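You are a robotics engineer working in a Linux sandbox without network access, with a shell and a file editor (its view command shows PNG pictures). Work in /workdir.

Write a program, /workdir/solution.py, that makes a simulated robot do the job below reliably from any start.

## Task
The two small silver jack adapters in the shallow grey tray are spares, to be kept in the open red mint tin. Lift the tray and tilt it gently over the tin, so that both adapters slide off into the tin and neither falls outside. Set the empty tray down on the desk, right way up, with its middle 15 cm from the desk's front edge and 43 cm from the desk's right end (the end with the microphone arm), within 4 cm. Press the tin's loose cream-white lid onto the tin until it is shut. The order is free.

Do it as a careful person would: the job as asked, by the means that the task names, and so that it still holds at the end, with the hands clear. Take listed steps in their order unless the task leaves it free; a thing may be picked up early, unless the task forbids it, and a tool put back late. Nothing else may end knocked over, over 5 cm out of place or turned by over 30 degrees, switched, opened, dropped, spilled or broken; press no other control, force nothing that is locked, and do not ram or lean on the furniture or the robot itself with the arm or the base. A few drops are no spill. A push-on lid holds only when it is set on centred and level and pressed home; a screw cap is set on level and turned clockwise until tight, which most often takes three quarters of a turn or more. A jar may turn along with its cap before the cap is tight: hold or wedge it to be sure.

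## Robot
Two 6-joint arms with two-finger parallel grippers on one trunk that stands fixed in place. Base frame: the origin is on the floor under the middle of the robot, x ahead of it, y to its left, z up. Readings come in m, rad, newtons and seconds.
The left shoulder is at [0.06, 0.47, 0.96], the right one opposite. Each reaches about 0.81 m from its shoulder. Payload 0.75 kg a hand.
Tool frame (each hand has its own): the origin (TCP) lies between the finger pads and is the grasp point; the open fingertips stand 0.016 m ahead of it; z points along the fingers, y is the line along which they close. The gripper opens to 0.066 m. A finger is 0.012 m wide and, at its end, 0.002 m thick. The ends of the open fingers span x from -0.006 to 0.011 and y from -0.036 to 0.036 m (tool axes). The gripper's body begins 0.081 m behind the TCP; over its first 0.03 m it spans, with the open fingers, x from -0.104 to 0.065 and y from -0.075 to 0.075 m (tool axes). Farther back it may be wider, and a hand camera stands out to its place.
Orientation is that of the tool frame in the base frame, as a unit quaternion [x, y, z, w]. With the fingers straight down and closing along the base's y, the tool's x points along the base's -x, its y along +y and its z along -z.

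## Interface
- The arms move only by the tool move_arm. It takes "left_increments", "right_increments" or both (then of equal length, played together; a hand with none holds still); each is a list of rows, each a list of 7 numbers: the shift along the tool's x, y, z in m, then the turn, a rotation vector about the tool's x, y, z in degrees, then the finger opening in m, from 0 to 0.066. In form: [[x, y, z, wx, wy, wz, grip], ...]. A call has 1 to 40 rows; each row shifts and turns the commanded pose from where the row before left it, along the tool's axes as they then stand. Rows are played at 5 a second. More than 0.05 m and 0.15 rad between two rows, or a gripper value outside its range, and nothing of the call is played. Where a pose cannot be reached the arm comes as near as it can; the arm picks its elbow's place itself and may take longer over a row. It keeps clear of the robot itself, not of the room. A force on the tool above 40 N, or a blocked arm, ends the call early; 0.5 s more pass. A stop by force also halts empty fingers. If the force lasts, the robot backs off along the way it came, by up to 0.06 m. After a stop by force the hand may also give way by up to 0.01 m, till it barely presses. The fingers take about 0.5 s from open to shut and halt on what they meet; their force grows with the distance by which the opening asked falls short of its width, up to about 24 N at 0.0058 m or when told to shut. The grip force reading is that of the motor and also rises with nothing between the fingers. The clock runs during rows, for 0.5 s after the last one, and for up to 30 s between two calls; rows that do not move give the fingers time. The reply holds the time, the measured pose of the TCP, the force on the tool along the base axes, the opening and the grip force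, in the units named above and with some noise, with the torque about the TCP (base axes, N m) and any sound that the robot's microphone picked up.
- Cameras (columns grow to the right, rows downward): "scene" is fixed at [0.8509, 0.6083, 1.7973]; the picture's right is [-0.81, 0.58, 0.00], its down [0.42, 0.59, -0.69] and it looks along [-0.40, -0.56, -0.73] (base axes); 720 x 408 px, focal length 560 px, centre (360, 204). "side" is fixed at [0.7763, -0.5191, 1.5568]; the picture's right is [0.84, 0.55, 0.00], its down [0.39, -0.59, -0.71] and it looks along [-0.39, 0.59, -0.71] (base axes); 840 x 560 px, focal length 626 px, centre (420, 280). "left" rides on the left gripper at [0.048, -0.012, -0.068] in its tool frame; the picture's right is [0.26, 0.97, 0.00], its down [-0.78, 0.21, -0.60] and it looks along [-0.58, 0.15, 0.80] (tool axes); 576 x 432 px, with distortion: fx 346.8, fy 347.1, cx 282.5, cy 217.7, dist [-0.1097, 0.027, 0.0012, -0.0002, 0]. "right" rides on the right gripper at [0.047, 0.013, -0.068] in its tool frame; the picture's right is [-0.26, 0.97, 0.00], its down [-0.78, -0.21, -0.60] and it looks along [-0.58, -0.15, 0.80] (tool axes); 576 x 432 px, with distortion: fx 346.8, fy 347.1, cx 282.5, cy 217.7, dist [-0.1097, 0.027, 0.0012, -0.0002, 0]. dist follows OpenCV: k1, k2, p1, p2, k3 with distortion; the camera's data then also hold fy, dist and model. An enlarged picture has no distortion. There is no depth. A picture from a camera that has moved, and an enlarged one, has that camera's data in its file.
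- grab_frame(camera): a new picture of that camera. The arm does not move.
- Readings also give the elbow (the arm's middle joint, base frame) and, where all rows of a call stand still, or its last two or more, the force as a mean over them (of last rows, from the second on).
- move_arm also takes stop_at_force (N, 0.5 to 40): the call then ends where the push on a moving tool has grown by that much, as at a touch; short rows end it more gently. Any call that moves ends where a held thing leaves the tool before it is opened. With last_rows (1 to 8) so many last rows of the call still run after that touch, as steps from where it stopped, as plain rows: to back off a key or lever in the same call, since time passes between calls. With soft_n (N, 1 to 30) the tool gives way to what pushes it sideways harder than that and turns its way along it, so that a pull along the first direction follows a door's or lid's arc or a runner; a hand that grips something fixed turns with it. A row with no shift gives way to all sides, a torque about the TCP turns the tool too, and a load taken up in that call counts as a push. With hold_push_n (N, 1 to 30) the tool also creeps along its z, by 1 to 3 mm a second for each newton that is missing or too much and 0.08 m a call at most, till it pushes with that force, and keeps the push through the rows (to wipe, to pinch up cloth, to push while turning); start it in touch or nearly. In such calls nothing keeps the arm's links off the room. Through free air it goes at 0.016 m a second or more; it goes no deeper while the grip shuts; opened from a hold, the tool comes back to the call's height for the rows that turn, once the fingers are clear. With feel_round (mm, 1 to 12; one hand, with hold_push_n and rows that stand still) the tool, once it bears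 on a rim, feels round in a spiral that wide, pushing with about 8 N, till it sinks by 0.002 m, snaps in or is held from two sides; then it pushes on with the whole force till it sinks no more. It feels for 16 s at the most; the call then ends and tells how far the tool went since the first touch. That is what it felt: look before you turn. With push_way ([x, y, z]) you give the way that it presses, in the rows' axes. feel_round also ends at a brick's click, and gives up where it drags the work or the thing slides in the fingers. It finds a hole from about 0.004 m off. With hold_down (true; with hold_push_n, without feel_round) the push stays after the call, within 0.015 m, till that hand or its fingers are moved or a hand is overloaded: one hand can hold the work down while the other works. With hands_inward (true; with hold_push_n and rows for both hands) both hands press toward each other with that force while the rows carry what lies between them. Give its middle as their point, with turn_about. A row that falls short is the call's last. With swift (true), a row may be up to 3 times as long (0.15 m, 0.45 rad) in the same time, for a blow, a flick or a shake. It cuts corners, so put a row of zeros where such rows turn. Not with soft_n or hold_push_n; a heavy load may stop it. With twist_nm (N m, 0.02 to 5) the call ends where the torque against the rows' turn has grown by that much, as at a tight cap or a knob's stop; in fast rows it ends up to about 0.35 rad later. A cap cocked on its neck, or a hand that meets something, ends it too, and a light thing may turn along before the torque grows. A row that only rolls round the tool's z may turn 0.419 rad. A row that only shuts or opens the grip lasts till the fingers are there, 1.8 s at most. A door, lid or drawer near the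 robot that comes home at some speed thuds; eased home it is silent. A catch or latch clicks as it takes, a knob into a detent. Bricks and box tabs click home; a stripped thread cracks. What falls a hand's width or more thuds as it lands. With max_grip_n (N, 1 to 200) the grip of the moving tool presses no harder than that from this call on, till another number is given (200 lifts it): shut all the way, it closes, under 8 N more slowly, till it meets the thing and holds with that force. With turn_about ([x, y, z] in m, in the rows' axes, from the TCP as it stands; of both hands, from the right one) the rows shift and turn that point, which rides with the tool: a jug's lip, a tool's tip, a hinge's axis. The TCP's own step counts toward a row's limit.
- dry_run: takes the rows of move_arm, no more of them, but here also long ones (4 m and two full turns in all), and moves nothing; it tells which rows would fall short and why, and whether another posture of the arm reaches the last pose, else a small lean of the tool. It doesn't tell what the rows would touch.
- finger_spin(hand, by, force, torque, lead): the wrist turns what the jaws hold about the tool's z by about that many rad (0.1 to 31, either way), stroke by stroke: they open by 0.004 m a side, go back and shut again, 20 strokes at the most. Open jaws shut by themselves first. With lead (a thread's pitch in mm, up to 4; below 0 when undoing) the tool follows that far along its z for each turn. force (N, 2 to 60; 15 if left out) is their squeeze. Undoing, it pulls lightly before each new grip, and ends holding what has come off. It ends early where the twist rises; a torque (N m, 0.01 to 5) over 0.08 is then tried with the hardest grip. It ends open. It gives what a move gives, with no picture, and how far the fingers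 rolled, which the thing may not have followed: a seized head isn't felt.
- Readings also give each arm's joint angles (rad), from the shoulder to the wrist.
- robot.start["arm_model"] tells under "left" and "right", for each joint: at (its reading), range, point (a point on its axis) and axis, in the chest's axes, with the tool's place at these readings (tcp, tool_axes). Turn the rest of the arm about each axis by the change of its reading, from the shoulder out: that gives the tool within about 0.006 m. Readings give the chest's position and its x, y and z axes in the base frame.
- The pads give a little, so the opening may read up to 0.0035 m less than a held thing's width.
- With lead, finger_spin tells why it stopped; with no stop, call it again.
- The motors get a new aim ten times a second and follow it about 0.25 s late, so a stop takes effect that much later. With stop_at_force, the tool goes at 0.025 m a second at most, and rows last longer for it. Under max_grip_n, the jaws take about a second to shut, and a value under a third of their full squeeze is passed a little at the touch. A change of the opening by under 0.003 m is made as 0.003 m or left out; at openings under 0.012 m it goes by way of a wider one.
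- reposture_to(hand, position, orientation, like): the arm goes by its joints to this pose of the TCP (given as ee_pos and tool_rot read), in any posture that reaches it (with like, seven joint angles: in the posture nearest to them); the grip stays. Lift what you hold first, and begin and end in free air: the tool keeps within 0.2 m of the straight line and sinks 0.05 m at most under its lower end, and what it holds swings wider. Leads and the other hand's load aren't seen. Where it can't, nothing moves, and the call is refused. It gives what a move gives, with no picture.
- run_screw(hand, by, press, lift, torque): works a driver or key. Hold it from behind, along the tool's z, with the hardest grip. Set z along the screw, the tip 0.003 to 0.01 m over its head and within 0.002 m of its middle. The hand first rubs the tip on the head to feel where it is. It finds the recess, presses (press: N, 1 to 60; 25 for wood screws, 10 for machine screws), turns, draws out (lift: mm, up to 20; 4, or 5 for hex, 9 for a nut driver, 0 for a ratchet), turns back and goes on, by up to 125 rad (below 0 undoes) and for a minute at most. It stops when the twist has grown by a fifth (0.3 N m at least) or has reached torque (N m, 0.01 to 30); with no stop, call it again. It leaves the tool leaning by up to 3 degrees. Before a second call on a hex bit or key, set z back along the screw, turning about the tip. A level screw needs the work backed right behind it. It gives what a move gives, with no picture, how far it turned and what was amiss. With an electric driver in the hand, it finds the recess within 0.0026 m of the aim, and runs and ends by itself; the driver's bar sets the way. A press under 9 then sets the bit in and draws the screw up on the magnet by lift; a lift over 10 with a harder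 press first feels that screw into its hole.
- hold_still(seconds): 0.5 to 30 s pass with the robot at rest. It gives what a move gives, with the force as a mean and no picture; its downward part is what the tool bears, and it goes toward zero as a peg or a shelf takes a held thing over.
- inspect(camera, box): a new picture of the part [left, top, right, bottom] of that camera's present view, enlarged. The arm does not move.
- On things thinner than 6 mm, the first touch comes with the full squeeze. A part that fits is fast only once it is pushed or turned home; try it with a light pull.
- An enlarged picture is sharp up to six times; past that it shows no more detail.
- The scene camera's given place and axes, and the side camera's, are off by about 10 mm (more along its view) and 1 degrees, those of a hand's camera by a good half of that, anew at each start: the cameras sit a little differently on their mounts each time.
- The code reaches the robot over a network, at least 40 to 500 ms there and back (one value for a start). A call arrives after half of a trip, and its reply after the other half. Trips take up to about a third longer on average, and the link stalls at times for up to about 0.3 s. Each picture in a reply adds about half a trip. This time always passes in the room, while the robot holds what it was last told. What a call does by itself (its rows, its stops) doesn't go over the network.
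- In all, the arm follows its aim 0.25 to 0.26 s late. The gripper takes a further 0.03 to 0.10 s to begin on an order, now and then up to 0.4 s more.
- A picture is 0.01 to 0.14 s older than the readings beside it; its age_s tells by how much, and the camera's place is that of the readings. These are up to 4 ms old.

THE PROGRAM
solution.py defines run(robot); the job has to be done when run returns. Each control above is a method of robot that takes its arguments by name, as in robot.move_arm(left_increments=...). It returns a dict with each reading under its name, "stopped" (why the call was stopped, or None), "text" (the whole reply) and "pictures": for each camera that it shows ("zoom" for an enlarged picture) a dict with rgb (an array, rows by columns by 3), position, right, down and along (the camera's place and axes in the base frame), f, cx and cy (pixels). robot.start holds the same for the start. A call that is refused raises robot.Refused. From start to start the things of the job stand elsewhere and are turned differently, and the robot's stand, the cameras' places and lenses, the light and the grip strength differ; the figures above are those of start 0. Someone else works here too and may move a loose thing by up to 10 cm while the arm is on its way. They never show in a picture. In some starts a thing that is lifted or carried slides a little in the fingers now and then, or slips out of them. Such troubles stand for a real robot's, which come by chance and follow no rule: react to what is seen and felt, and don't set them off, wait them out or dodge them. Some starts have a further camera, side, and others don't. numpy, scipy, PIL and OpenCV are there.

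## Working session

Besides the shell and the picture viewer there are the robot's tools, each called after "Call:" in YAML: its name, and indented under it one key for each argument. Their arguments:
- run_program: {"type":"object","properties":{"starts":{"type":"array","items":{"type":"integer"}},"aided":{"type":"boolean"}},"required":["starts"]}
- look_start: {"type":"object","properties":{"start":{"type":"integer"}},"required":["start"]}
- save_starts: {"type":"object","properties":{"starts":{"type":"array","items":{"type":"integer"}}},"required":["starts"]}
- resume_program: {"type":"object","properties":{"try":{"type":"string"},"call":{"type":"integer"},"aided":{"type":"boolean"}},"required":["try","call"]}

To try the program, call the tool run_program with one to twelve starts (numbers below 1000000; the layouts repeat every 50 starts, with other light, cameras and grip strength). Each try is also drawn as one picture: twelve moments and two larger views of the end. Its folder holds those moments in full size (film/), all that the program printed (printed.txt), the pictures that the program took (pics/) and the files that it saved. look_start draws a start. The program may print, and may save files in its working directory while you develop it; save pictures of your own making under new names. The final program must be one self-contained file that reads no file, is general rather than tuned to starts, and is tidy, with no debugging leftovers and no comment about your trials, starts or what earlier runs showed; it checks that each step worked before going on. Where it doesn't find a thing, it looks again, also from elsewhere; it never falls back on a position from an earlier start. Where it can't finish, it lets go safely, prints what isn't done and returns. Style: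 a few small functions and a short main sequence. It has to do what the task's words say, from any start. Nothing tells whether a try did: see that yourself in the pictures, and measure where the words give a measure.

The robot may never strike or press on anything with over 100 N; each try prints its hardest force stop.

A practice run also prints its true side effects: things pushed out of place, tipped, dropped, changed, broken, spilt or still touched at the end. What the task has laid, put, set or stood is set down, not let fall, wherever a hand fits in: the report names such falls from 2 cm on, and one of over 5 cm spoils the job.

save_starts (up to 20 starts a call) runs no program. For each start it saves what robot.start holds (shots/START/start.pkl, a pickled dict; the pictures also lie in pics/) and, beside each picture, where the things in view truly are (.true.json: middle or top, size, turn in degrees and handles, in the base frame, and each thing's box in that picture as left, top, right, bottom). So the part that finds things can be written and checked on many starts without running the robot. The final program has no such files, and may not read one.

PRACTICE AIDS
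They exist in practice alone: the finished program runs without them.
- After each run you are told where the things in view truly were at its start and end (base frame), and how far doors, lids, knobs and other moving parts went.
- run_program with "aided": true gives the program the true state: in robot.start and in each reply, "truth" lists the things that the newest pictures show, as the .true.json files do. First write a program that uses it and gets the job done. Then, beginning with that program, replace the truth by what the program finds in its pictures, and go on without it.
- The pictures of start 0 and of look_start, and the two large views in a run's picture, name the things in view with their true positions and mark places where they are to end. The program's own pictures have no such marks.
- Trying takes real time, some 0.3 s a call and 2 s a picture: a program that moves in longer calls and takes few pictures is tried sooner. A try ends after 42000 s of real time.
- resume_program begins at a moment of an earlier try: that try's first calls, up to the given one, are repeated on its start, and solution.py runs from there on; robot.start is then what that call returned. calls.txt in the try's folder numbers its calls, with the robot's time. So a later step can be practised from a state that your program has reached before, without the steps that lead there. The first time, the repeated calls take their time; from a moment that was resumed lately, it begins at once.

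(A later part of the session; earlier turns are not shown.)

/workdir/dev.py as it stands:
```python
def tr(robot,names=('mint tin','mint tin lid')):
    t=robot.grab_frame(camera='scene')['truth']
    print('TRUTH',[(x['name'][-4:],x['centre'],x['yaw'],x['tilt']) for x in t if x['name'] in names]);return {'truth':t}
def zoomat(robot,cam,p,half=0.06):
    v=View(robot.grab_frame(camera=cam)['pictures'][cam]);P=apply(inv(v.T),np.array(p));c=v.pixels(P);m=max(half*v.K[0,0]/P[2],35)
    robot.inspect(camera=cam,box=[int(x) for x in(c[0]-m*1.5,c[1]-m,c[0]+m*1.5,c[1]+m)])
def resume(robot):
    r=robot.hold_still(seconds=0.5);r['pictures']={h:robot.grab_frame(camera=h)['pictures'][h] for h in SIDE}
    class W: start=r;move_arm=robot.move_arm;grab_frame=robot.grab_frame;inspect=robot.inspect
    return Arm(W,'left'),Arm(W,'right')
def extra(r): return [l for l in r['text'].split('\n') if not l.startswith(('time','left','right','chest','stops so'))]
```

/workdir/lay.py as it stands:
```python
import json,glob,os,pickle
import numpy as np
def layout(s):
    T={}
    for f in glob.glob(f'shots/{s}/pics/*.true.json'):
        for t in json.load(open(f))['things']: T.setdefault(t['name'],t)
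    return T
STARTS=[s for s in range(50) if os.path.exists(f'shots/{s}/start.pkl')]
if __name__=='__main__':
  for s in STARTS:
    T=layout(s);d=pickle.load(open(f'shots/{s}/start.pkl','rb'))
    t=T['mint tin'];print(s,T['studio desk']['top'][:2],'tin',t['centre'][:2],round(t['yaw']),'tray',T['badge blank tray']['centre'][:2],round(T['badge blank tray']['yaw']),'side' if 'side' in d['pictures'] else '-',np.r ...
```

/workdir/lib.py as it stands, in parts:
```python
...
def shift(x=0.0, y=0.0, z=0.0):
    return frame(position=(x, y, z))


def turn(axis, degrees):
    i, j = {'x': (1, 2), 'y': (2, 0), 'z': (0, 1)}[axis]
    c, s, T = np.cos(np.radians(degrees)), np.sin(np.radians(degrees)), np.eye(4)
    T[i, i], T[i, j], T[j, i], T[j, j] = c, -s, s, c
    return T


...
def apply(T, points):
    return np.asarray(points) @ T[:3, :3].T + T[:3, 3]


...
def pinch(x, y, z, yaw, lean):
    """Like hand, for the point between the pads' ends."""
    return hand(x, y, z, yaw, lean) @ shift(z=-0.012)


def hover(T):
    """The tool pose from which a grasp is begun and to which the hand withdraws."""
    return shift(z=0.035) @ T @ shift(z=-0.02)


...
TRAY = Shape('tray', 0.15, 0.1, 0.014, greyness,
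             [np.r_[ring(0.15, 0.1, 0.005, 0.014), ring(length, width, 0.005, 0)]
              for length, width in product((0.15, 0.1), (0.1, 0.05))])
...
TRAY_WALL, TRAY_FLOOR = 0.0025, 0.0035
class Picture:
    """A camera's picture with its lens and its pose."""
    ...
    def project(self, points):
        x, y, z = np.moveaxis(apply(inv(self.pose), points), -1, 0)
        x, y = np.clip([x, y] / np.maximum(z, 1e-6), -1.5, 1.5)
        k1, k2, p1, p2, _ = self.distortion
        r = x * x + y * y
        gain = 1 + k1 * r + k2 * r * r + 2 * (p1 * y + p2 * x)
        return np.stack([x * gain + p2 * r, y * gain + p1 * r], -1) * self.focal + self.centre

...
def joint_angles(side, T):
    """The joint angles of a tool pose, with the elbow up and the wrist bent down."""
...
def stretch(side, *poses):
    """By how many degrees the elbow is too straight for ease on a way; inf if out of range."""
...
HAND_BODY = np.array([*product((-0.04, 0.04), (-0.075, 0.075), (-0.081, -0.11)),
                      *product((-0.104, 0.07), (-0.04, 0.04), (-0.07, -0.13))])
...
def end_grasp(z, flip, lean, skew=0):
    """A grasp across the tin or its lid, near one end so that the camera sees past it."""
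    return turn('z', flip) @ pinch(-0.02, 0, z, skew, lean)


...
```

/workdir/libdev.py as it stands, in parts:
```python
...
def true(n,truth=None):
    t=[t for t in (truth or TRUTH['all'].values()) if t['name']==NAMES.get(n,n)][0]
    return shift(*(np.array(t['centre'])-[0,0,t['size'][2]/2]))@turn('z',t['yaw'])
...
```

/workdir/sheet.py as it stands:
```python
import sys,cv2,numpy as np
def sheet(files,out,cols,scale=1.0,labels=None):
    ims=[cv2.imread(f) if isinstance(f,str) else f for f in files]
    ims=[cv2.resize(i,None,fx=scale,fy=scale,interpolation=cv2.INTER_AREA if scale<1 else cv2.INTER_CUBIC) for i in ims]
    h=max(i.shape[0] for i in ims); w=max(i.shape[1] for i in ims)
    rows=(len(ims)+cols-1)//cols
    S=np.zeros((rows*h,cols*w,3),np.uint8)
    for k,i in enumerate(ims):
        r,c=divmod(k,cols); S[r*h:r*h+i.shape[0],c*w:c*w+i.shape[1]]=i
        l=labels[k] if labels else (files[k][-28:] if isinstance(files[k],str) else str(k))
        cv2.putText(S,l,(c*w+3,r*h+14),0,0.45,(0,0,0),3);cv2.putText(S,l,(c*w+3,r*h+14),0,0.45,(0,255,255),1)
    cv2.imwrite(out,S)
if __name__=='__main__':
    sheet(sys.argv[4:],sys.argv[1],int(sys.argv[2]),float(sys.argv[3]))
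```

```bash
cd /workdir; cat src/dev.py src/log.py t16.py pick.py; python3 lay.py; ls runs; ls runs/019*/ | head -40
```

```text
# ---- dev
import pickle
np.set_printoptions(precision=4,suppress=True,linewidth=200)
LOG=[];TRUTH={}
def show(T): return 'mm %s deg %s'%((T[:3,3]*1000).round(1),Rotation.from_matrix(T[:3,:3]).as_euler('xyz',degrees=True).round(1))
NAMES={'tin':'mint tin','lid':'mint tin lid','tray':'badge blank tray'}
def true(n,truth=None):
    t=[t for t in (truth or TRUTH['all'].values()) if t['name']==NAMES.get(n,n)][0]
    return shift(*(np.array(t['centre'])-[0,0,t['size'][2]/2]))@turn('z',t['yaw'])
class Spy:
    def __init__(s,robot):
        s.robot=robot;s.start=robot.start;s.Refused=robot.Refused;TRUTH['all']={};s.note(robot.start);s.n=0
    def note(s,r):
        for t in r.get('truth') or []: TRUTH['all'][t['name']]=t
        if r.get('truth'): TRUTH['last']=r['truth']
        for k,p in (r.get('pictures') or {}).items(): TRUTH['pic']=p
        TRUTH['time']=r.get('time_s')
        for line in r.get('text','').split('\n'):
            if 'say' in globals() and any(w in line.lower() for w in ('click','thud','sound','heard','slip')): say('SOUND',line[:200])
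    def __getattr__(s,k):
        f=getattr(s.robot,k)
        def g(**a):
            r=f(**a);s.note(r);s.n+=1;TRUTH['call']=s.n;return r
        return g
def keep(tag,picture,**k): LOG.append(dict(tag=tag,pic=TRUTH['pic'],pose=picture.pose,truth=dict(TRUTH['all']),last=TRUTH.get('last'),**k))
def dump(): pickle.dump(LOG,open('log.pkl','wb'))
def tr(robot,names=('mint tin','mint tin lid'),cam='scene'):
    t=robot.grab_frame(camera=cam)['truth']
    print('TRUTH',[(x['name'][-4:],x['centre'],x['yaw'],x['tilt']) for x in t if x['name'] in names]);return t

import sys,traceback,time
_fit,_marks,_run,_corner,_refine=fit,adapter_marks,run,desk_corner,refine
OUT=open('trace.txt','w')
def say(*a): print(TRUTH.get('call'),*a,file=OUT,flush=True)
def mm(v): return ','.join('%.0f'%(x*1000) for x in v)
def show(T): return mm(T[:3,3])+'/'+','.join('%.0f'%a for a in Rotation.from_matrix(T[:3,:3]).as_euler('xyz',degrees=True))
def fit(picture,shape,guess,span=0.02,turns=(0,),sway=0.08):
    T,q=_fit(picture,shape,guess,span,turns,sway)
    f=sys._getframe(2);tag=f.f_code.co_name if f.f_code.co_name!='find' else f.f_back.f_code.co_name
    name='tilted' if shape is TILTED_TRAY else shape.name
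    keep(tag,picture,T=T,shape=name,seen=q,guess=guess,span=span,turns=turns,sway=sway,call=TRUTH['call'])
    try: t=true(shape.name);e='E %s/%.0f'%(mm(apply(T,(0,0,shape.height/2))-apply(t,(0,0,shape.height/2))),heading(inv(facing(t,T))@T))
    except Exception: e=''
    say('#%d'%(len(LOG)-1),tag,name,'%.2f'%q,show(T),'G',mm((T-guess)[:3,3]),e)
    return T,q
def refine(picture,image,edges_at,T,spacing,leeway,*a):
    T,q=_refine(picture,image,edges_at,T,spacing,leeway,*a)
    if spacing==0.001: keep('cal',picture,seen=q,tool=T);say('#%d'%(len(LOG)-1),'cal %.2f'%q)
    return T,q
def probe(eye,angle):
    t=eye.robot.grab_frame(camera='left').get('truth')
    if not t: return
    g=lambda n:[x for x in t if x['name']==n]
    if not(g('mint tin') and g('badge blank tray')): return
    tin=facing(true('tin',t),WORK);tr_=g('badge blank tray')[0];th=tr_['tilt'];c=apply(inv(tin),tr_['centre']);R=turn('x',-th)
    lip=c+apply(R,(0,.0475,.007));low=c[2]+min(apply(R,(0,.05,.007))[2],apply(R,(0,.05,-.007))[2])-.07
    say('POUR',angle,th,'tin',mm(tin[:2,3]),'lip',mm(lip[:2]),'gap',mm([low]),'ad',[mm(apply(inv(tin),x['centre'])) for x in g('jack adapter')])
def adapter_marks(picture,tray):
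    m=_marks(picture,tray);keep('marks',picture,T=tray,shape='tray',seen=len(m));say('#%d'%(len(LOG)-1),'marks',len(m),mm([np.mean(m)]) if m else '');return m
def desk_corner(picture,tray):
    keep('desk',picture,T=tray,shape='tray');return _corner(picture,tray)
def wrap(cls,name,after=None):
    f=getattr(cls,name)
    def g(s,*a,**k):
        try: r=f(s,*a,**k)
        except Trouble as t: say(name,'TROUBLE',t);raise
        if after: after(s,r,*a,**k)
        return r
    setattr(cls,name,g)
def state():
    return [(n,mm(true(n)[:3,3]),round(heading(true(n)))) for n in('tin','lid') if NAMES[n] in TRUTH['all']]
wrap(Arm,'touch_down',lambda s,r,goal:say('touch',s.side,mm((s.pose-goal)[:3,3]),round(s.reading[s.side+'_contact_force'][2])))
wrap(Arm,'grip',lambda s,r,w:say('grip',s.side,s.width))
wrap(Arm,'press',lambda s,r,f:say('press',f,s.reading['stopped']))
MOV=open('moves.txt','w')
def mv(s,r,*a,**k):
    f=sys._getframe(2);n=f.f_code.co_name+'<'+f.f_back.f_code.co_name+'<'+f.f_back.f_back.f_code.co_name
    print(TRUTH['call'],s.side[0],n,'pose',','.join('%.1f'%(x*1000) for x in s.pose[:3,3]),'cmd-pose',mm((s.command-s.pose)[:3,3]),'F',np.round(s.reading[s.side+'_contact_force']).astype(int).tolist(),'q',np.degrees(s.reading[s.side+'_joint angles']).round().astype(int).tolist(),'lag',s.lag.round(1).tolist(),'w',s.width,file=MOV,flush=True)
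wrap(Arm,'move',mv)
wrap(Job,'take',lambda s,r,shape,p:say('took',shape.name,r[0].side,'lean %.0f'%(180-tilt(r[0].grasp)),'to',show(r[0].way[-1]) if r[0].way else ''))
wrap(Job,'measure_desk',lambda s,r:say('DESK',show(s.corner),'tray rel',show(inv(s.corner)@s.at['tray']),'true',mm(true('tray')[:2,3]-np.array(TRUTH['all']['studio desk']['top'][:2])+[.18,.71]) if 'studio desk' in TRUTH['all'] else ''))
wrap(Job,'attempt',lambda s,r,step:say('==== STEP',step.__name__,r,state()))
def run(robot):
    try: _run(Spy(robot))
    finally: dump()
from lib import *
def grasp(end,lean,flip):
    # tool leans toward the lip (+y); flip 1: camera side up
    return pinch(end*0.07375,0,TRAY_FLOOR+0.012,90*flip,lean*flip)
def tilted(angle,ahead,z):
    tray=turn('x',-angle);low=apply(tray,TRAY.hulls[0])[:,2].min();lip=apply(tray,(0,0.0475,0.014))
    return shift(0,ahead-lip[1],z-low)@tray
def low(poses): return min(apply(T,HAND_BODY)[:,2].min() for T in poses)-0.8
res=[]
for (x,y),h,d,lean,flip in product([(0.44,0.0),(0.44,0.04),(0.42,-0.03),(0.46,0.03)],range(15,100,10),('in','out'),(25,35,45),(1,-1)):
    tin=shift(x,y,0.8)@turn('z',h+(180 if d=='out' else 0));G=grasp(-1 if d=='in' else 1,lean,flip)
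    way=[tin@tilted(a,-0.05,0.0)@G for a in (0,25,50,70)]+[tin@tilted(70,-0.05,0.09)@G]+[tin@tilted(a,-0.011,0.08)@G for a in (70,95,120)]
    s=stretch('right',*way)
    if s<30 and low(way)>0.012:
        q=np.array([joint_angles('right',T) for T in way]);res.append((round(s),(x,y),h,d,lean,flip,round(low(way),3),q.min(0).round().astype(int).tolist()[1:],q.max(0).round().astype(int).tolist()[1:]))
for d in('in','out'):
  for p in [(0.44,0.0),(0.44,0.04),(0.42,-0.03),(0.46,0.03)]:
    for r in sorted(r for r in res if r[3]==d and r[1]==p)[:5]: print(r)
import pickle
m=pickle.load(open('shots/0/start.pkl','rb'))['arm_model']['right']
print([np.degrees(j['range']).round().tolist() for j in (m['joints'] if 'joints' in m else m)] if isinstance(m,dict) else m)
for p in [(0.44,0.0),(0.44,0.04),(0.42,-0.03),(0.46,0.03)]:
    for h in (35,55,75,95,115):
        print(p,h,[round(min(99,stretch('left',*(shift(*p,z)@turn('z',h)@end_grasp(0.011,180,l) for z in (.87,.89))))) for l in (20,30,40)],end=' | ')
    print()
from show import *
L=logs(sys.argv[1])[0][1];ims=[];lab=[]
for i in map(int,sys.argv[2].split(',')):
    e=L[i];im=bgr(e)
    if 'T' in e: overlay(im,pic(e),SH[e['shape']],e['T'])
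    ims.append(im);lab.append(f"{i} {e['tag']} {e.get('seen',0):.2f}")
sheet(ims,'v/a.png',int(sys.argv[3]),float(sys.argv[4]),lab)
0 [0.52, -0.01] tin [0.623, 0.044] 93 tray [0.5, -0.18] -90 side [0.27 0.1  1.13] [ 0.26 -0.12  1.13]
1 [0.52, 0.04] tin [0.579, 0.003] 19 tray [0.5, -0.13] -90 side [0.26 0.12 1.16] [ 0.26 -0.13  1.13]
2 [0.42, -0.01] tin [0.509, 0.019] 78 tray [0.4, -0.18] -90 side [0.28 0.08 1.12] [ 0.26 -0.13  1.13]
3 [0.47, 0.04] tin [0.351, 0.049] 151 tray [0.45, -0.13] -90 side [0.27 0.11 1.13] [ 0.27 -0.11  1.13]
4 [0.42, -0.01] tin [0.514, 0.035] 129 tray [0.4, -0.18] -90 side [0.28 0.06 1.12] [ 0.26 -0.12  1.13]
5 [0.52, -0.01] tin [0.564, -0.014] 71 tray [0.5, -0.18] -90 side [0.27 0.1  1.13] [ 0.31 -0.17  1.13]
6 [0.47, -0.01] tin [0.587, -0.015] 37 tray [0.45, -0.18] -90 side [0.27 0.1  1.13] [ 0.31 -0.18  1.13]
7 [0.42, 0.04] tin [0.519, 0.095] 56 tray [0.4, -0.13] -90 side [0.27 0.11 1.13] [ 0.28 -0.09  1.13]
8 [0.42, 0.04] tin [0.53, 0.101] 176 tray [0.4, -0.13] -90 side [0.27 0.11 1.13] [ 0.28 -0.09  1.13]
9 [0.52, -0.01] tin [0.574, 0.057] 99 tray [0.5, -0.18] -90 side [0.28 0.09 1.13] [ 0.26 -0.13  1.13]
10 [0.42, 0.04] tin [0.321, 0.052] 168 tray [0.4, -0.13] -90 side [0.28 0.09 1.13] [ 0.26 -0.13  1.13]
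11 [0.47, 0.04] tin [0.356, 0.04] 73 tray [0.45, -0.13] -90 side [0.28 0.09 1.15] [ 0.26 -0.13  1.13]
12 [0.47, 0.09] tin [0.467, 0.052] -28 tray [0.45, -0.08] -90 side [0.27 0.1  1.13] [ 0.26 -0.13  1.13]
13 [0.52, 0.04] tin [0.54, 0.013] 37 tray [0.5, -0.13] -90 side [0.26 0.12 1.13] [ 0.26 -0.13  1.13]
14 [0.47, 0.04] tin [0.557, 0.056] -96 tray [0.45, -0.13] -90 side [0.26 0.12 1.13] [ 0.26 -0.13  1.13]
15 [0.47, 0.09] tin [0.55, -0.004] -3 tray [0.45, -0.08] -90 side [0.26 0.13 1.13] [ 0.26 -0.12  1.13]
16 [0.42, 0.04] tin [0.359, 0.052] 101 tray [0.4, -0.13] -90 side [0.26 0.13 1.13] [ 0.27 -0.12  1.13]
17 [0.47, -0.01] tin [0.551, 0.077] 103 tray [0.45, -0.18] -90 side [0.28 0.09 1.13] [ 0.31 -0.18  1.13]
18 [0.52, 0.04] tin [0.422, 0.06] 8 tray [0.5, -0.13] -90 side [0.28 0.09 1.13] [ 0.26 -0.12  1.13]
19 [0.47, 0.04] tin [0.354, 0.059] 120 tray [0.45, -0.13] -90 side [0.26 0.13 1.13] [ 0.31 -0.17  1.13]
20 [0.42, 0.09] tin [0.358, 0.068] -51 tray [0.4, -0.08] -90 side [0.26 0.12 1.13] [ 0.27 -0.11  1.13]
21 [0.47, 0.04] tin [0.562, -0.034] -47 tray [0.45, -0.13] -90 side [0.28 0.09 1.13] [ 0.31 -0.17  1.13]
22 [0.42, 0.04] tin [0.494, 0.075] -135 tray [0.4, -0.13] -90 side [0.26 0.12 1.13] [ 0.31 -0.17  1.13]
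23 [0.47, 0.04] tin [0.533, 0.118] 74 tray [0.45, -0.13] -90 side [0.3  0.18 1.13] [ 0.27 -0.12  1.15]
24 [0.47, 0.04] tin [0.517, 0.072] 12 tray [0.45, -0.13] -90 side [0.31 0.17 1.13] [ 0.26 -0.13  1.13]
25 [0.52, -0.01] tin [0.598, 0.013] 69 tray [0.5, -0.18] -90 side [0.28 0.06 1.13] [ 0.31 -0.18  1.13]
26 [0.47, 0.04] tin [0.365, 0.042] -153 tray [0.45, -0.13] -90 side [0.27 0.12 1.13] [ 0.27 -0.12  1.13]
27 [0.47, 0.04] tin [0.532, 0.067] 98 tray [0.45, -0.13] -90 side [0.27 0.1  1.13] [ 0.27 -0.1   1.13]
28 [0.52, 0.04] tin [0.595, 0.12] -8 tray [0.5, -0.13] -90 side [0.26 0.13 1.13] [ 0.27 -0.11  1.13]
29 [0.47, -0.01] tin [0.534, -0.026] -110 tray [0.45, -0.18] -90 side [0.4  0.47 1.12] [ 0.3  -0.18  1.13]
30 [0.42, 0.04] tin [0.47, 0.031] -11 tray [0.4, -0.13] -90 side [0.27 0.1  1.13] [ 0.27 -0.11  1.13]
31 [0.52, -0.01] tin [0.582, 0.093] -54 tray [0.5, -0.18] -90 side [0.27 0.1  1.13] [ 0.26 -0.13  1.13]
32 [0.52, 0.04] tin [0.406, 0.085] 125 tray [0.5, -0.13] -90 side [0.27 0.1  1.13] [ 0.27 -0.11  1.13]
33 [0.47, 0.09] tin [0.404, 0.107] -16 tray [0.45, -0.08] -90 side [0.29 0.2  1.13] [ 0.28 -0.08  1.13]
35 [0.52, -0.01] tin [0.412, 0.052] -95 tray [0.5, -0.18] -90 side [0.27 0.11 1.13] [ 0.3  -0.19  1.13]
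36 [0.52, 0.09] tin [0.565, 0.072] -153 tray [0.5, -0.08] -90 side [0.26 0.13 1.13] [ 0.28 -0.08  1.13]
37 [0.47, 0.09] tin [0.521, 0.104] -87 tray [0.45, -0.08] -90 side [0.31 0.17 1.13] [ 0.28 -0.07  1.12]
38 [0.42, 0.04] tin [0.547, 0.079] -82 tray [0.4, -0.13] -90 side [0.27 0.1  1.13] [ 0.26 -0.12  1.13]
39 [0.42, 0.04] tin [0.392, 0.032] 87 tray [0.4, -0.13] -90 side [0.28 0.09 1.13] [ 0.26 -0.13  1.13]
003_start0
004_start13
004_start18
004_start5
005_start1
005_start5
006_start39
007_start39
008_start39
009_start39
010_start0
010_start12
010_start2
010_start20
010_start29
010_start7
011_start0
011_start20
011_start33
011_start9
012_start39
013_start39
014_start3
015_start3
016_start3
017_start0
017_start18
017_start3
018_start3
019_start0
019_start12
019_start18
019_start20
019_start36
019_start6
020_start18
021_start18
022_start18
023_start20
024_start18
025_start18
026_start18
027_start18
runs/019_start0/:
calls.txt
film
film.png
log.pkl
moves.txt
pics
printed.txt
solution.py
trace.txt

runs/019_start12/:
calls.txt
film
film.png
log.pkl
moves.txt
pics
printed.txt
solution.py
trace.txt

runs/019_start18/:
calls.txt
film
film.png
log.pkl
moves.txt
pics
printed.txt
solution.py
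trace.txt

runs/019_start20/:
calls.txt
film
film.png
log.pkl
moves.txt
pics
```

View /workdir/start0/pics/000_side.png

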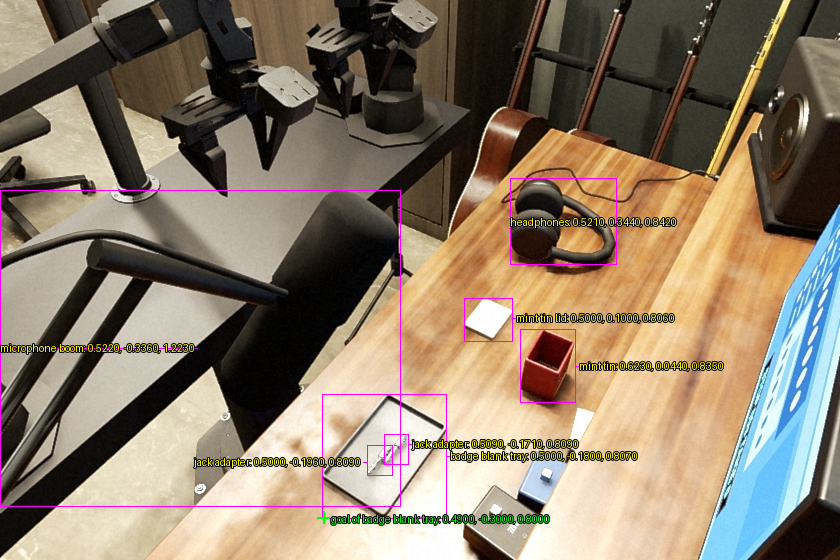

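View /workdir/start0/pics/000_scene.png

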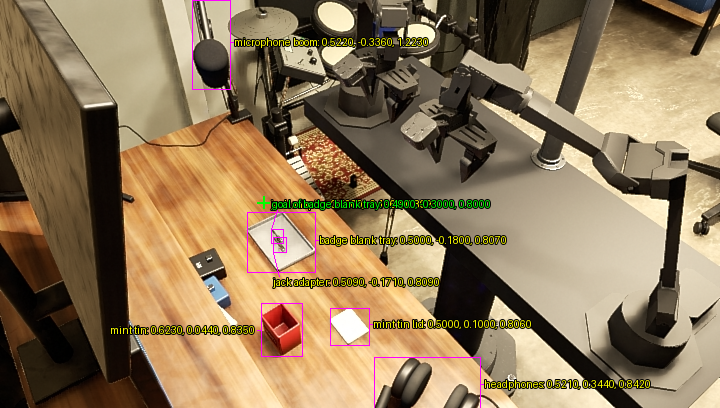

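```bash
cd /workdir; for i in 7 8 9; do echo "--- $i"; cat src/exp$i.py; done; cat show.py; python3 - <<'E'
import json,pickle
t=json.load(open('shots/0/pics/000_side.true.json')) if __import__('os').path.exists('shots/0/pics/000_side.true.json') else None
import glob
print(glob.glob('shots/0/pics/*'))
for x in (t if isinstance(t,list) else t.get('things',t)): print(x)
m=pickle.load(open('shots/0/start.pkl','rb'))['arm_model']['right']
print(m)
E
```

```text
--- 7
def pinch(x,y,z,yaw,lean): return hand(x,y,z,yaw,lean)@shift(z=-0.012)
def run(robot):
    robot=Spy(robot);L=Arm(robot,'left');R=Arm(robot,'right')
    R.move(hand(0.22,-0.28,0.97,40,15))
    tin,lid=facing(true('tin'),turn('z',-90)),true('lid')
    G=pinch(-0.02,0,0.011,0,10)
    L.move(hand(0.26,0.2,1.02,-50,10),L.viewpoint(lid@G,lid[:3,3],0.18));print(L.calibrate())
    T,q=fit(L.look(LID,lid,.03),LID,lid,.025);print(q,show(T))
    L.move(shift(z=.035)@T@G);L.touch_down(T@G);print('down',show(inv(T@G)@L.pose),L.reading['left_contact_force']);L.set_fingers(0);print(L.width)
    L.settle(shift(z=.1)@T@G);S,q=fit(L.look(LID,L.pose@inv(G),.01),LID,L.pose@inv(G),.01);print('held',q,show(inv(S)@L.pose@inv(G)));G=inv(S)@L.pose
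    for off in((0.0,0.006),(0.0,0.0045),(0.0,0.003),(0,0.002),(0,0)):
        tr(robot);tin=facing(true('tin'),turn('z',-90))
        goal=tin@shift(off[0],off[1],0.07)
        if off[1]==0.006: L.move(shift(z=.03)@goal@G)
        for k in range(2):
            L.settle(shift(z=0.015)@goal@G if k==0 else P,.0007,.004)
            p=L.look();Tt,q=fit(p,TIN,tin if k==0 else Tt,.025 if k==0 else .008);keep('tin under lid',p,T=Tt,shape='tin',seen=q)
            t={x['name']:x for x in robot.grab_frame(camera='scene')['truth']};a,b=true('tin',t.values()),true('lid',t.values());rel=inv(facing(a,tin))@facing(b,tin)
            if k==1: print(' seen %.2f'%q,show(inv(Tt)@L.pose@inv(G)),'true',show(rel))
            P=shift(*(tin[:3,:3]@(np.array([*off,0.085])-rel[:3,3])))@L.pose;P=shift(*P[:3,3])@turn('z',-heading(rel))@shift(*-P[:3,3])@P
        P=shift(z=-.015)@P;L.touch_down(P);tr(robot);P=L.pose;L.set_fingers(OPEN);L.settle(shift(z=.04)@P);L.set_fingers(0)
        top=P@inv(G)@hand(0,0,0.012+0.022,0,10)@shift(.003);L.touch_down(top);f0=L.reading['left_contact_force'];p0=L.pose
        print('press',f0,L.press(20),show(inv(p0)@L.pose));tr(robot)
        L.settle(shift(z=.025)@top);L.set_fingers(OPEN);L.settle(shift(z=.04)@P);L.settle(P);L.set_fingers(0);L.settle(shift(z=.02)@P);print('OFF',off);tr(robot)
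        if true('tin')[2,3]>0.806: break
    L.touch_down(P);L.set_fingers(OPEN)
    dump()
--- 8

def mk(rest,gain,dead):
    def nudge(self, goal, speed=0.06):
        aim, (low, high) = joint_angles(self.side, goal), self.slack
        lag, way, margin = self.lag, aim - self.joints, 0.1 * np.abs(high - low)
        lag = np.where(way > dead, np.maximum(lag, high - margin), lag)
        lag = np.where(way < -dead, np.minimum(lag, low + margin), lag)
        self.move(tool_pose(self.side, aim + lag-np.clip((1-gain)*way,-.2,.2)), speed=speed, rest=rest)
    return nudge
def run(robot):
    OUT=open('trace.txt','w')
    job=Job(robot);rng=np.random.default_rng(1)
    for side,base in (('left',hand(0.45,0.05,0.93,-105+90,20)),):
        arm=job.use(side)
        arm.move(shift(-.1,0,.06)@base);arm.move(base)
        goals=[shift(*rng.uniform(-.008,.008,3))@base@twist(np.r_[0,0,0,rng.normal(0,.02,3)]) for _ in range(10)]
        for name in ((2,1,.05),(0,1,.05),(1,1,.05),(2,1,.15),(0,.6,.15),(1,.6,.15),(2,.6,.15)):
            res=[];f=mk(*name)
            for g in goals:
                es=[]
                for k in range(4):
                    q0=arm.joints;want=joint_angles(side,g)-q0
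                    f(arm,g);e=(arm.pose-g)[:3,3]*1000;es.append((norm(e[:2]),abs(e[2])))
                    print(side,name,k,'want',want.round(2),'got',(arm.joints-q0).round(2),'lag',arm.lag.round(2),'e',e.round(1),file=OUT)
                p=arm.pose;arm.move(rest=5);res.append(es+[(1000*apart(p,arm.pose),1000*abs((p-arm.pose)[2,3]))])
            res=np.array(res)
            print(name,'xy',res[...,0].mean(0).round(1),res[...,0].max(0).round(1),'z',res[...,1].mean(0).round(1),res[...,1].max(0).round(1))
    job.clear()
--- 9

def run(robot):
    S='right';out=[]
    arm=object.__new__(Arm);arm.robot,arm.side,arm.opening,arm.trail=robot,S,0,[];arm.reading=robot.hold_still(seconds=1);arm.command=arm.pose
    def st():
        t=[x for x in robot.grab_frame(camera=S)['truth'] if x['name']=='badge blank tray']
        if t: d=apply(inv(arm.pose),t[0]['centre'])*1000;out.append('%.0f,%.0f/%d'%(d[0],d[2],t[0]['tilt']))
    st();place=shift(0.45,-0.03,DESK+.03)@WORK
    try:
        arm.move(shift(z=.05)@arm.pose,*(place@pouring(a)@POUR_GRASP for a in (30,60,80,102)));st()
        for angle,n in ((102,20),(82,20)):
            P=place@pouring(angle)@POUR_GRASP;arm.move(P);out.append('TILT');st()
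            for k in range(n):
                arm.move(shift(y=-.06)@P,P,rest=0);st()
    except Trouble as t: print(t)
    print(*out)
from libdev import *
from sheet import sheet
import glob,sys
def logs(pat): return [(d.split('/')[-1],pickle.load(open(d+'/log.pkl','rb'))) for d in sorted(glob.glob('runs/'+pat)) if glob.glob(d+'/log.pkl')]
def pic(e): p=Picture(e['pic']);p.pose=e['pose'];return p
def bgr(e): return np.ascontiguousarray(e['pic']['rgb'][:,:,::-1])
def overlay(im,p,shape,T,col=(255,0,0)):
    X,N=trace(p,tray_edges(p,T) if shape is TRAY else silhouette(p,shape.hulls[0],T),T,shape.length/30)
    for u in p.project(apply(T,X)): cv2.circle(im,tuple(np.round(u*8).astype(int).tolist()),8,col,-1,cv2.LINE_AA,3)
    return im
SH={s.name:s for s in(TIN,LID,TRAY)};SH['tilted']=TILTED_TRAY
if __name__=='__main__':
    ims,lab=[],[]
    for n,L in logs(sys.argv[1]):
        for i,e in enumerate(L):
            if any(t in e['tag'] for t in sys.argv[2].split(',')):
                im=bgr(e)
                if 'T' in e: overlay(im,pic(e),SH[e['shape']],e['T'])
                ims.append(im);lab.append(f"{n[4:]} {i} {e['tag']} {e.get('seen',0):.2f}")
    k=int(sys.argv[5]) if len(sys.argv)>5 else 0
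    sheet(ims[k:k+24],'v/a.png',int(sys.argv[3]),float(sys.argv[4]),lab[k:k+24]);print(len(ims))
['shots/0/pics/000_scene.png', 'shots/0/pics/000_left.json', 'shots/0/pics/000_left.png', 'shots/0/pics/000_side.true.json', 'shots/0/pics/000_scene.json', 'shots/0/pics/000_scene.true.json', 'shots/0/pics/000_right.true.json', 'shots/0/pics/000_right.png', 'shots/0/pics/000_left.true.json', 'shots/0/pics/000_side.json', 'shots/0/pics/000_right.json', 'shots/0/pics/000_side.png']
{'name': 'badge blank tray', 'centre': [0.5, -0.18, 0.807], 'size': [0.15, 0.1, 0.014], 'yaw': -90.0, 'tilt': 0, 'foot_top_z': [0.8, 0.814], 'box': [322, 394, 446, 518]}
{'name': 'mint tin', 'centre': [0.623, 0.044, 0.835], 'size': [0.065, 0.05, 0.07], 'yaw': 93.0, 'tilt': 0, 'foot_top_z': [0.8, 0.87], 'box': [520, 329, 575, 402]}
{'name': 'jack adapter', 'centre': [0.5, -0.196, 0.809], 'size': [0.046, 0.009, 0.01], 'yaw': -90.0, 'tilt': 1, 'foot_top_z': [0.803, 0.814], 'box': [367, 445, 392, 475]}
{'name': 'jack adapter', 'centre': [0.509, -0.171, 0.809], 'size': [0.046, 0.009, 0.01], 'yaw': -90.0, 'tilt': 1, 'foot_top_z': [0.803, 0.814], 'box': [384, 434, 408, 464]}
{'name': 'studio desk', 'top': [0.52, -0.01, 0.8], 'size': [1.36, 0.34], 'yaw': -90.0}
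{'name': 'microphone boom', 'centre': [0.522, -0.336, 1.223], 'handles': [[0.469, -0.479, 1.233]], 'moves': 'turns', 'axis': [0.94, -0.34, 0.0], 'pivot': [0.437, -0.567, 1.15], 'now': 45.0, 'shut_open': [-5.0, 45.0], 'box': [0, 190, 400, 506]}
{'name': 'mint tin lid', 'centre': [0.5, 0.1, 0.806], 'size': [0.068, 0.053, 0.012], 'yaw': -90.0, 'tilt': 0, 'foot_top_z': [0.8, 0.812], 'box': [464, 298, 512, 341]}
{'name': 'headphones', 'centre': [0.521, 0.344, 0.842], 'size': [0.178, 0.194, 0.09], 'yaw': -70.0, 'tilt': 1, 'foot_top_z': [0.796, 0.889], 'box': [510, 178, 616, 264]}
{'at': [1.04371, 0.21642, 0.0, 1.06308, 0.00192, 1.87256, 1.04091], 'range': [[-3.05433, 3.05433], [-1.81514, 1.22173], [0.0, 0.0], [0.03491, 3.10669], [-3.05433, 3.05433], [-1.8326, 2.19911], [-3.05433, 3.05433]], 'point': [[0.06, -0.47, -0.0481], [0.06, -0.47, 0.0], [0.06, -0.47, 0.0], [0.1217, -0.364, 0.2802], [0.218, -0.1985, 0.3376], [0.2662, -0.1157, 0.3664], [0.2655, -0.1165, 0.2616]], 'axis': [[0.0, 0.0, 1.0], [-0.8643, 0.5031, 0.0], [0.0, 0.0, 0.0], [-0.8643, 0.5031, 0.0], [0.4819, 0.8278, 0.2872], [-0.8645, 0.5026, 0.0019], [-0.0069, -0.0081, -0.9999]], 'slides': [False, False, False, False, False, False, False], 'tcp': [0.2649, -0.1173, 0.1666], 'tool_axes': [[-1.0, -0.0024, 0.0061], [-0.0025, 1.0, -0.0081], [-0.0061, -0.0081, -0.9999]]}
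```

```bash
cd /workdir; for r in 024_start18 026_start18 027_start18; do echo == $r; head -c 2500 runs/$r/printed.txt; done; nproc
```

```text
== 024_start18
start 48.7 w 0.0489 None [ 22.8  -0.6 -20.4] 0.835 0 9.0
19 92.3 w 0.0489 None [ 23.3   0.  -23.7] 0.899 7 8.0
== 026_start18
9,16/0 11,16/1 TILT 8,16/47 8,16/49 8,16/49 9,19/49 9,19/49 14,29/56 15,30/58 15,30/58 15,30/58 15,30/58 14,30/58 16,30/58 15,30/58 15,30/58 15,30/58 14,31/58 TILT 61,111/0 61,115/0 60,114/0 59,116/0 60,116/0 60,116/0 60,117/0 61,115/0 60,117/0 60,115/0 62,115/0 61,116/0 59,115/0 62,115/0 61,115/0 61,117/0 61,116/0 61,115/0 60,115/0 61,116/0 59,115/0
== 027_start18
9,16/0 2,15/103 TILT 1,14/103 2,15/103 1,14/103 -3,16/103 -3,17/103 -3,17/103 -4,17/103 -3,16/103 -3,17/103 -4,17/103 -3,17/103 -3,17/103 -5,17/103 -5,17/103 -5,17/103 -10,18/103 -10,18/103 -9,17/103 -9,18/103 -9,18/103 -10,17/103 TILT -9,18/82 -8,25/83 -7,25/83 -7,25/83 -7,24/83 -7,24/83 -7,25/83 -7,25/83 -7,24/83 -8,25/83 -7,25/83 -6,25/83 -7,24/83 -7,25/83 -7,25/83 -7,25/83 -7,25/83 -7,25/83 -7,24/83 -7,25/83 -8,24/83
2
```

```bash
cd /workdir; cat > t17.py <<'E'
from lib import *
import pickle
s=pickle.load(open('shots/0/start.pkl','rb'))
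ims=[]
for n in('scene','side'):
    p=Picture(s['pictures'][n]);im=np.ascontiguousarray(s['pictures'][n]['rgb'][:,:,::-1]);im=cv2.resize(im,None,fx=1.5,fy=1.5)
    for x,z,c in((0.15,0.89,(0,0,255)),(0.2,0.89,(0,255,0)),(0.18,0.86,(255,0,0)),(0.34,0.8,(255,255,0)),(0.72,0.8,(255,0,255)),(0.70,0.92,(0,255,255))):
        for y in np.arange(-.7,.7,.02):
            u=p.project(np.array([x,y,z]))*1.5;cv2.circle(im,(int(u[0]),int(u[1])),2,c,-1)
    ims.append(im)
W=max(i.shape[1] for i in ims)
cv2.imwrite('v/a.png',np.vstack([np.pad(i,((0,0),(0,W-i.shape[1]),(0,0))) for i in ims]))
E
python3 t17.py
```

```text
(no output)
```

View /workdir/v/a.png

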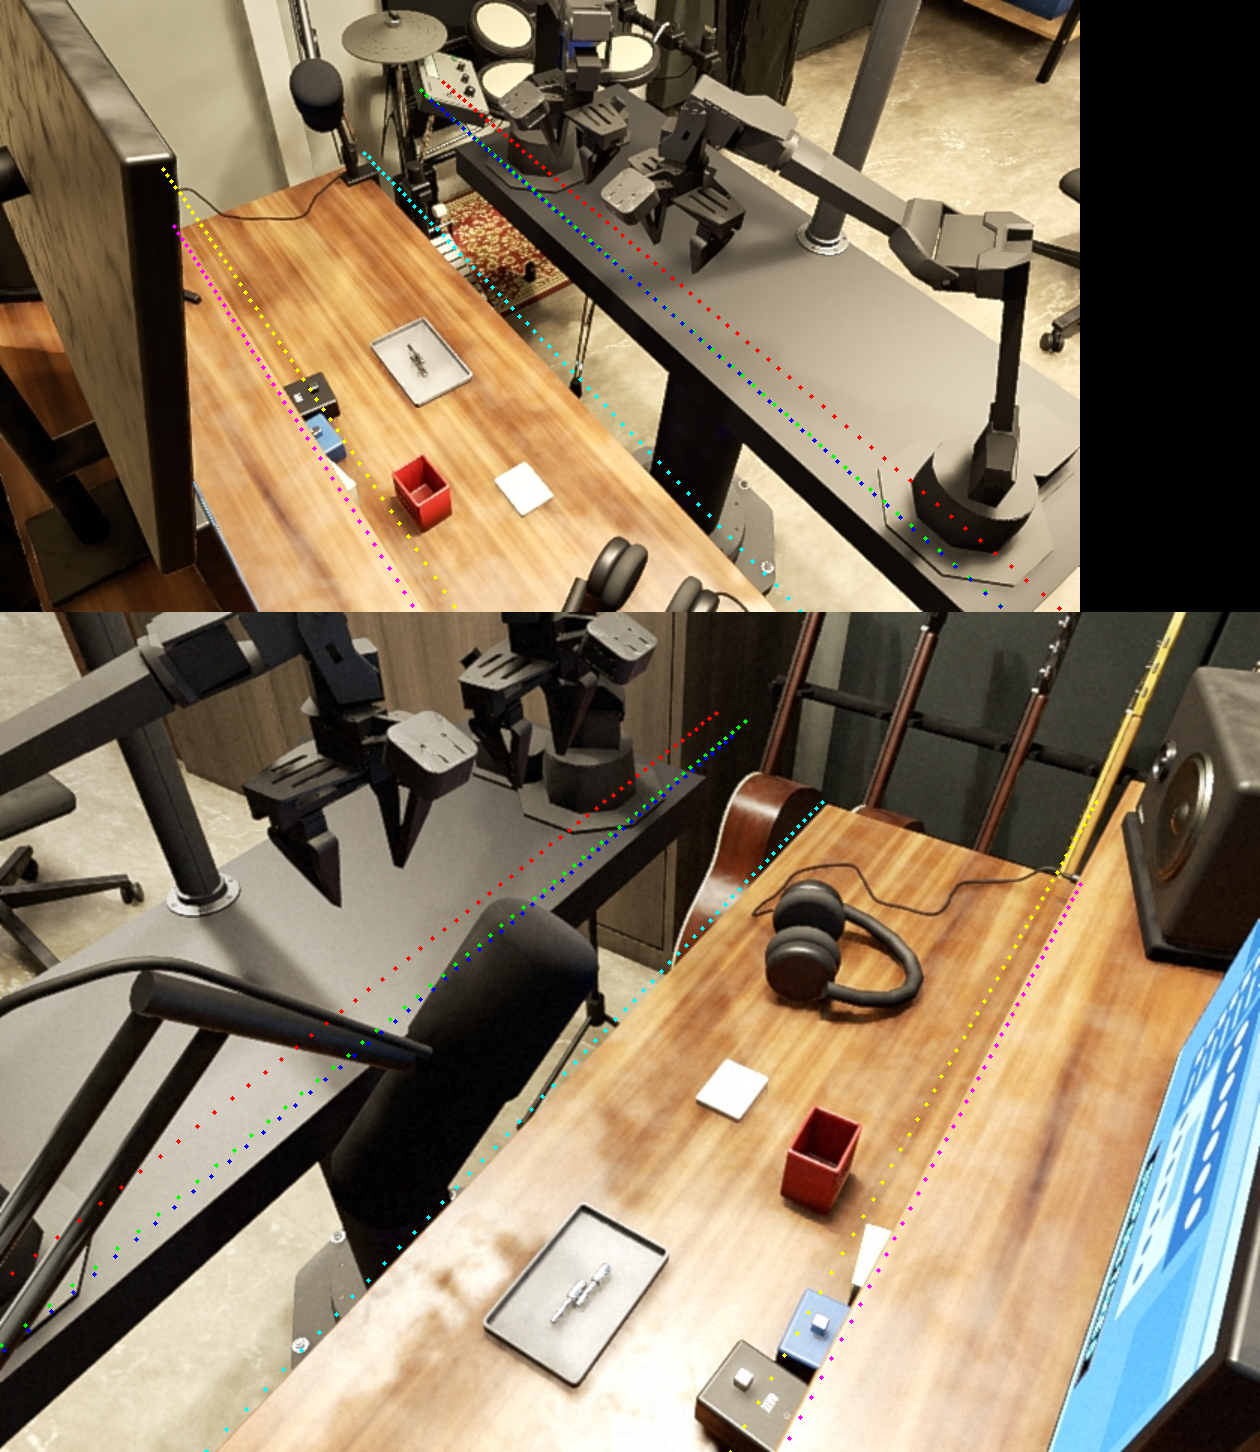

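```bash
cd /workdir; cat > t18.py <<'E'
from lib import *
def tilted(angle,ahead,z):
    tray=turn('x',-angle);low=apply(tray,TRAY.hulls[0])[:,2].min();lip=apply(tray,(0,0.0475,0.014))
    return shift(0,ahead-lip[1],z-low)@tray
def low(poses): return min(apply(T,HAND_BODY)[:,2].min() for T in poses)-0.8
def f(s): return 'XX' if s==np.inf else '%2d'%s
for lean in (20,25):
  G=pinch(-0.07375,0,TRAY_FLOOR+0.012,-90,-lean)
  print('lean',lean,'low level',round(low([shift(z=.8)@G]),3),'end',round(low([shift(z=.8)@tilted(120,0,.082)@G]),3))
  for x in (0.39,0.41,0.43):
    for y in (-0.06,-0.04,-0.02,0.0,0.02):
      r=[stretch('right',*[shift(x,y,.8)@turn('z',h)@tilted(a,-0.011,0.085)@G for a in (55,75,95,120)]) for h in (45,55,60,65,70,75)]
      l=[min(stretch('left',*(shift(x,y,z)@turn('z',h)@end_grasp(0.011,180,le) for z in (.87,.9))) for le in (20,30,40)) for h in (45,55,60,65,70,75)]
      print(x,y,'R',*map(f,r),'  L',*map(f,l))
G=pinch(-0.07375,0,TRAY_FLOOR+0.012,-90,-25)
for a in(0,30,60,90,120): print(a,joint_angles('right',shift(.41,-.02,.8)@turn('z',60)@tilted(a,-0.011,0.085)@G).round())
for xd in(.42,.47,.52):
  for y in(-.08,-.13,-.18,-.2,-.25,-.3):
    print(xd,y,[f(stretch('right',*[hover(T:=shift(xd-.02,y,.8)@turn('z',h)@G),T])) for h in (60,75,90)],joint_angles('right',T).round(),end=' | ')
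    print()
E
python3 t18.py
```

```text
lean 20 low level 0.057 end 0.031
0.39 -0.06 R XX  0  0  0  0  0   L XX XX 16  9  2  0
0.39 -0.04 R XX  0  0  0  0  0   L XX 16  8  2  0  0
0.39 -0.02 R XX  0  0  0  0  0   L XX  8  2  0  0  0
0.39 0.0 R XX  2  0  0  0  0   L 17  2  0  0  0  0
0.39 0.02 R XX XX  1  0  0  0   L  9  0  0  0  0  0
0.41 -0.06 R XX  0  0  0  0  0   L XX XX XX 17  9  3
0.41 -0.04 R XX  0  0  0  0  0   L XX XX 17  9  3  0
0.41 -0.02 R XX  0  0  0  0  0   L XX 17  9  3  0  0
0.41 0.0 R XX  3  0  0  0  0   L XX 10  3  0  0  0
0.41 0.02 R XX XX  3  0  0  0   L 19  4  0  0  0  0
0.43 -0.06 R  0  0  0  0  0  0   L XX XX XX XX 18 11
0.43 -0.04 R  7  0  0  0  0  0   L XX XX XX 18 10  4
0.43 -0.02 R XX  0  0  0  0  0   L XX XX 18 10  4  0
0.43 0.0 R XX  6  0  0  0  0   L XX 19 11  4  0  0
0.43 0.02 R XX XX  5  0  0  0   L XX 12  5  0  0  0
lean 25 low level 0.046 end 0.042
0.39 -0.06 R  0  0  0  0  0  0   L XX XX 16  9  2  0
0.39 -0.04 R XX  0  0  0  0  0   L XX 16  8  2  0  0
0.39 -0.02 R XX  0  0  0  0  0   L XX  8  2  0  0  0
0.39 0.0 R XX  1  0  0  0  0   L 17  2  0  0  0  0
0.39 0.02 R XX 11  1  0  0  0   L  9  0  0  0  0  0
0.41 -0.06 R  0  0  0  0  0  0   L XX XX XX 17  9  3
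0.41 -0.04 R  4  0  0  0  0  0   L XX XX 17  9  3  0
0.41 -0.02 R XX  0  0  0  0  0   L XX 17  9  3  0  0
0.41 0.0 R XX  3  0  0  0  0   L XX 10  3  0  0  0
0.41 0.02 R XX 13  2  0  0  0   L 19  4  0  0  0  0
0.43 -0.06 R  0  0  0  0  0  0   L XX XX XX XX 18 11
0.43 -0.04 R  7  0  0  0  0  0   L XX XX XX 18 10  4
0.43 -0.02 R XX  0  0  0  0  0   L XX XX 18 10  4  0
0.43 0.0 R XX  5  0  0  0  0   L XX 19 11  4  0  0
0.43 0.02 R XX XX  5  2  0  0   L XX 12  5  0  0  0
0 [35. 42. 58. 23. 91. 64.]
30 [47. 31. 68. -5. 79. 78.]
60 [ 61.  30.  75. -36.  78. 100.]
90 [ 72.  38.  78. -62.  89. 119.]
120 [ 77.  53.  75. -84. 106. 128.]
0.42 -0.08 [' 0', ' 0', ' 0'] [36. 46. 67. 15. 88. 33.] | 
0.42 -0.13 [' 0', ' 0', ' 0'] [32. 41. 77. 13. 84. 28.] | 
0.42 -0.18 [' 0', ' 0', ' 0'] [27. 36. 85. 11. 81. 23.] | 
0.42 -0.2 [' 0', ' 0', ' 0'] [25. 35. 88. 10. 80. 21.] | 
0.42 -0.25 [' 0', ' 0', ' 0'] [19. 32. 94.  8. 78. 16.] | 
0.42 -0.3 [' 0', ' 0', ' 0'] [13. 30. 97.  5. 77. 10.] | 
0.47 -0.08 [' 0', ' 5', '24'] [33. 56. 47. 14. 98. 33.] | 
0.47 -0.13 [' 0', ' 0', ' 8'] [29. 49. 61. 12. 92. 27.] | 
0.47 -0.18 [' 0', ' 0', ' 0'] [24. 45. 70. 10. 89. 22.] | 
0.47 -0.2 [' 0', ' 0', ' 0'] [22. 43. 73.  9. 87. 20.] | 
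0.47 -0.25 [' 0', ' 0', ' 0'] [17. 40. 79.  7. 85. 15.] | 
0.47 -0.3 [' 0', ' 0', ' 0'] [11. 38. 83.  5. 84. 10.] | 
0.52 -0.08 ['11', 'XX', 'XX'] [ 31.  74.  11.  14. 116.  35.] | 
0.52 -0.13 [' 0', '16', 'XX'] [ 27.  63.  33.  11. 106.  28.] | 
0.52 -0.18 [' 0', ' 5', '23'] [22. 56. 49.  9. 99. 22.] | 
0.52 -0.2 [' 0', ' 2', '18'] [20. 53. 53.  9. 97. 20.] | 
0.52 -0.25 [' 0', ' 0', ' 9'] [15. 50. 60.  6. 94. 15.] | 
0.52 -0.3 [' 0', ' 0', ' 3'] [10. 47. 65.  4. 93. 10.] | 
```

```bash
cd /workdir; cat > t18.py <<'E'
from lib import *
def tilted(angle,ahead,z):
    tray=turn('x',-angle);low=apply(tray,TRAY.hulls[0])[:,2].min();lip=apply(tray,(0,0.0475,0.014))
    return shift(0,ahead-lip[1],z-low)@tray
def f(s): return 'XX' if s==np.inf else '%2d'%s
H=(65,75,85,95,105)
G=pinch(-0.07375,0,TRAY_FLOOR+0.012,-90,-25)
for x in (0.41,0.43,0.45,0.47):
    for y in (-0.06,-0.03,0.0,0.03,0.06):
      r=[stretch('right',*[shift(x,y,.8)@turn('z',h)@tilted(a,-0.011,0.085)@G for a in (55,75,95,120)]) for h in H]
      l=[min(stretch('left',*(shift(x,y,z)@turn('z',h)@end_grasp(0.011,180,le) for z in (.87,.9))) for le in (20,30,40)) for h in H]
      print(x,y,'R',*map(f,r),'  L',*map(f,l))
for a in(0,30,60,90,120): print(a,joint_angles('right',shift(.43,-.02,.8)@turn('z',80)@tilted(a,-0.011,0.085)@G).round())
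E
python3 t18.py; cat t13.py
```

```text
0.41 -0.06 R  0  0  0  0 XX   L 17  3  0  0  0
0.41 -0.03 R  0  0  0  0 XX   L  6  0  0  0  0
0.41 0.0 R  0  0  0  0  0   L  0  0  0  0  0
0.41 0.03 R  2  0  0  0  0   L  0  0  0  0  0
0.41 0.06 R 15  9  6  4  4   L  0  0  0  0  0
0.43 -0.06 R  0  0  0  0 XX   L XX 11  0  0  0
0.43 -0.03 R  0  0  0  0 XX   L 14  1  0  0  0
0.43 0.0 R  0  0  0  0  0   L  4  0  0  0  0
0.43 0.03 R  6  2  0  0  0   L  0  0  0  0  0
0.43 0.06 R XX 15 11 10 10   L  0  0  0  0  0
0.45 -0.06 R  0  0  0  0 XX   L XX 20  6  0  0
0.45 -0.03 R  0  0  0  0  0   L XX  8  0  0  0
0.45 0.0 R  0  0  0  0  0   L 13  0  0  0  0
0.45 0.03 R 11  7  4  4  4   L  4  0  0  0  0
0.45 0.06 R XX 22 18 16 17   L  0  0  0  0  0
0.47 -0.06 R  0  0  0  0 XX   L XX XX 14  4  0
0.47 -0.03 R  0  0  0  0  0   L XX 17  4  0  0
0.47 0.0 R  5  1  0  0  0   L 23  7  0  0  0
0.47 0.03 R 18 13 10 10 11   L 12  0  0  0  0
0.47 0.06 R XX XX XX XX XX   L  4  0  0  0  0
0 [ 35.  67.  11.  20. 119.  52.]
30 [44. 40. 53. -4. 84. 54.]
60 [ 55.  27.  80. -36.  62.  80.]
90 [ 67.  29.  95. -75.  66. 118.]
120 [ 72.  43.  98. -99.  89. 141.]
from libdev import *
from lay import *
import time
class R: pass
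for s in (0,1,3,6,12,15,20,21,22,25,36,38,39):
    r=R();r.start=pickle.load(open(f'shots/{s}/start.pkl','rb'));j=Job(r)
    L=layout(s);xd,yd=L['studio desk']['top'][:2];j.corner=shift(xd-.18,yd-.71,.8)
    for n in('tin','lid','tray'): j.at[n]=true(n,L.values())
    j.tray_from_afar=j.at['tray'];t=time.time()
    p=j.choose(TIN,j.tin_plans());print(s,round(min(999,j.bother(j.at["tin"]))),p and (p.side,round(180-tilt(p.grasp)),p.way[-1][:2,3]-[0,yd]),end='')
    if not p: print();continue
    j.home=j.at['tin'];j.at['tin']=p.way[-1]
    print('  pour',bool(j.choose(TRAY,j.pour_plans())),bool(j.choose(TRAY,j.tray_plans())),bool(j.choose(LID,j.lid_plans())),end='')
    j.at['lid']=ON_TIN@j.at['tin'];p=j.choose(LID,j.return_plans());print('  back',p and (p.side,round(180-tilt(p.grasp)),round(apart(j.home,p.way[-1]),3),round(heading(inv(j.home)@p.way[-1]))),round(time.time()-t,1))
```

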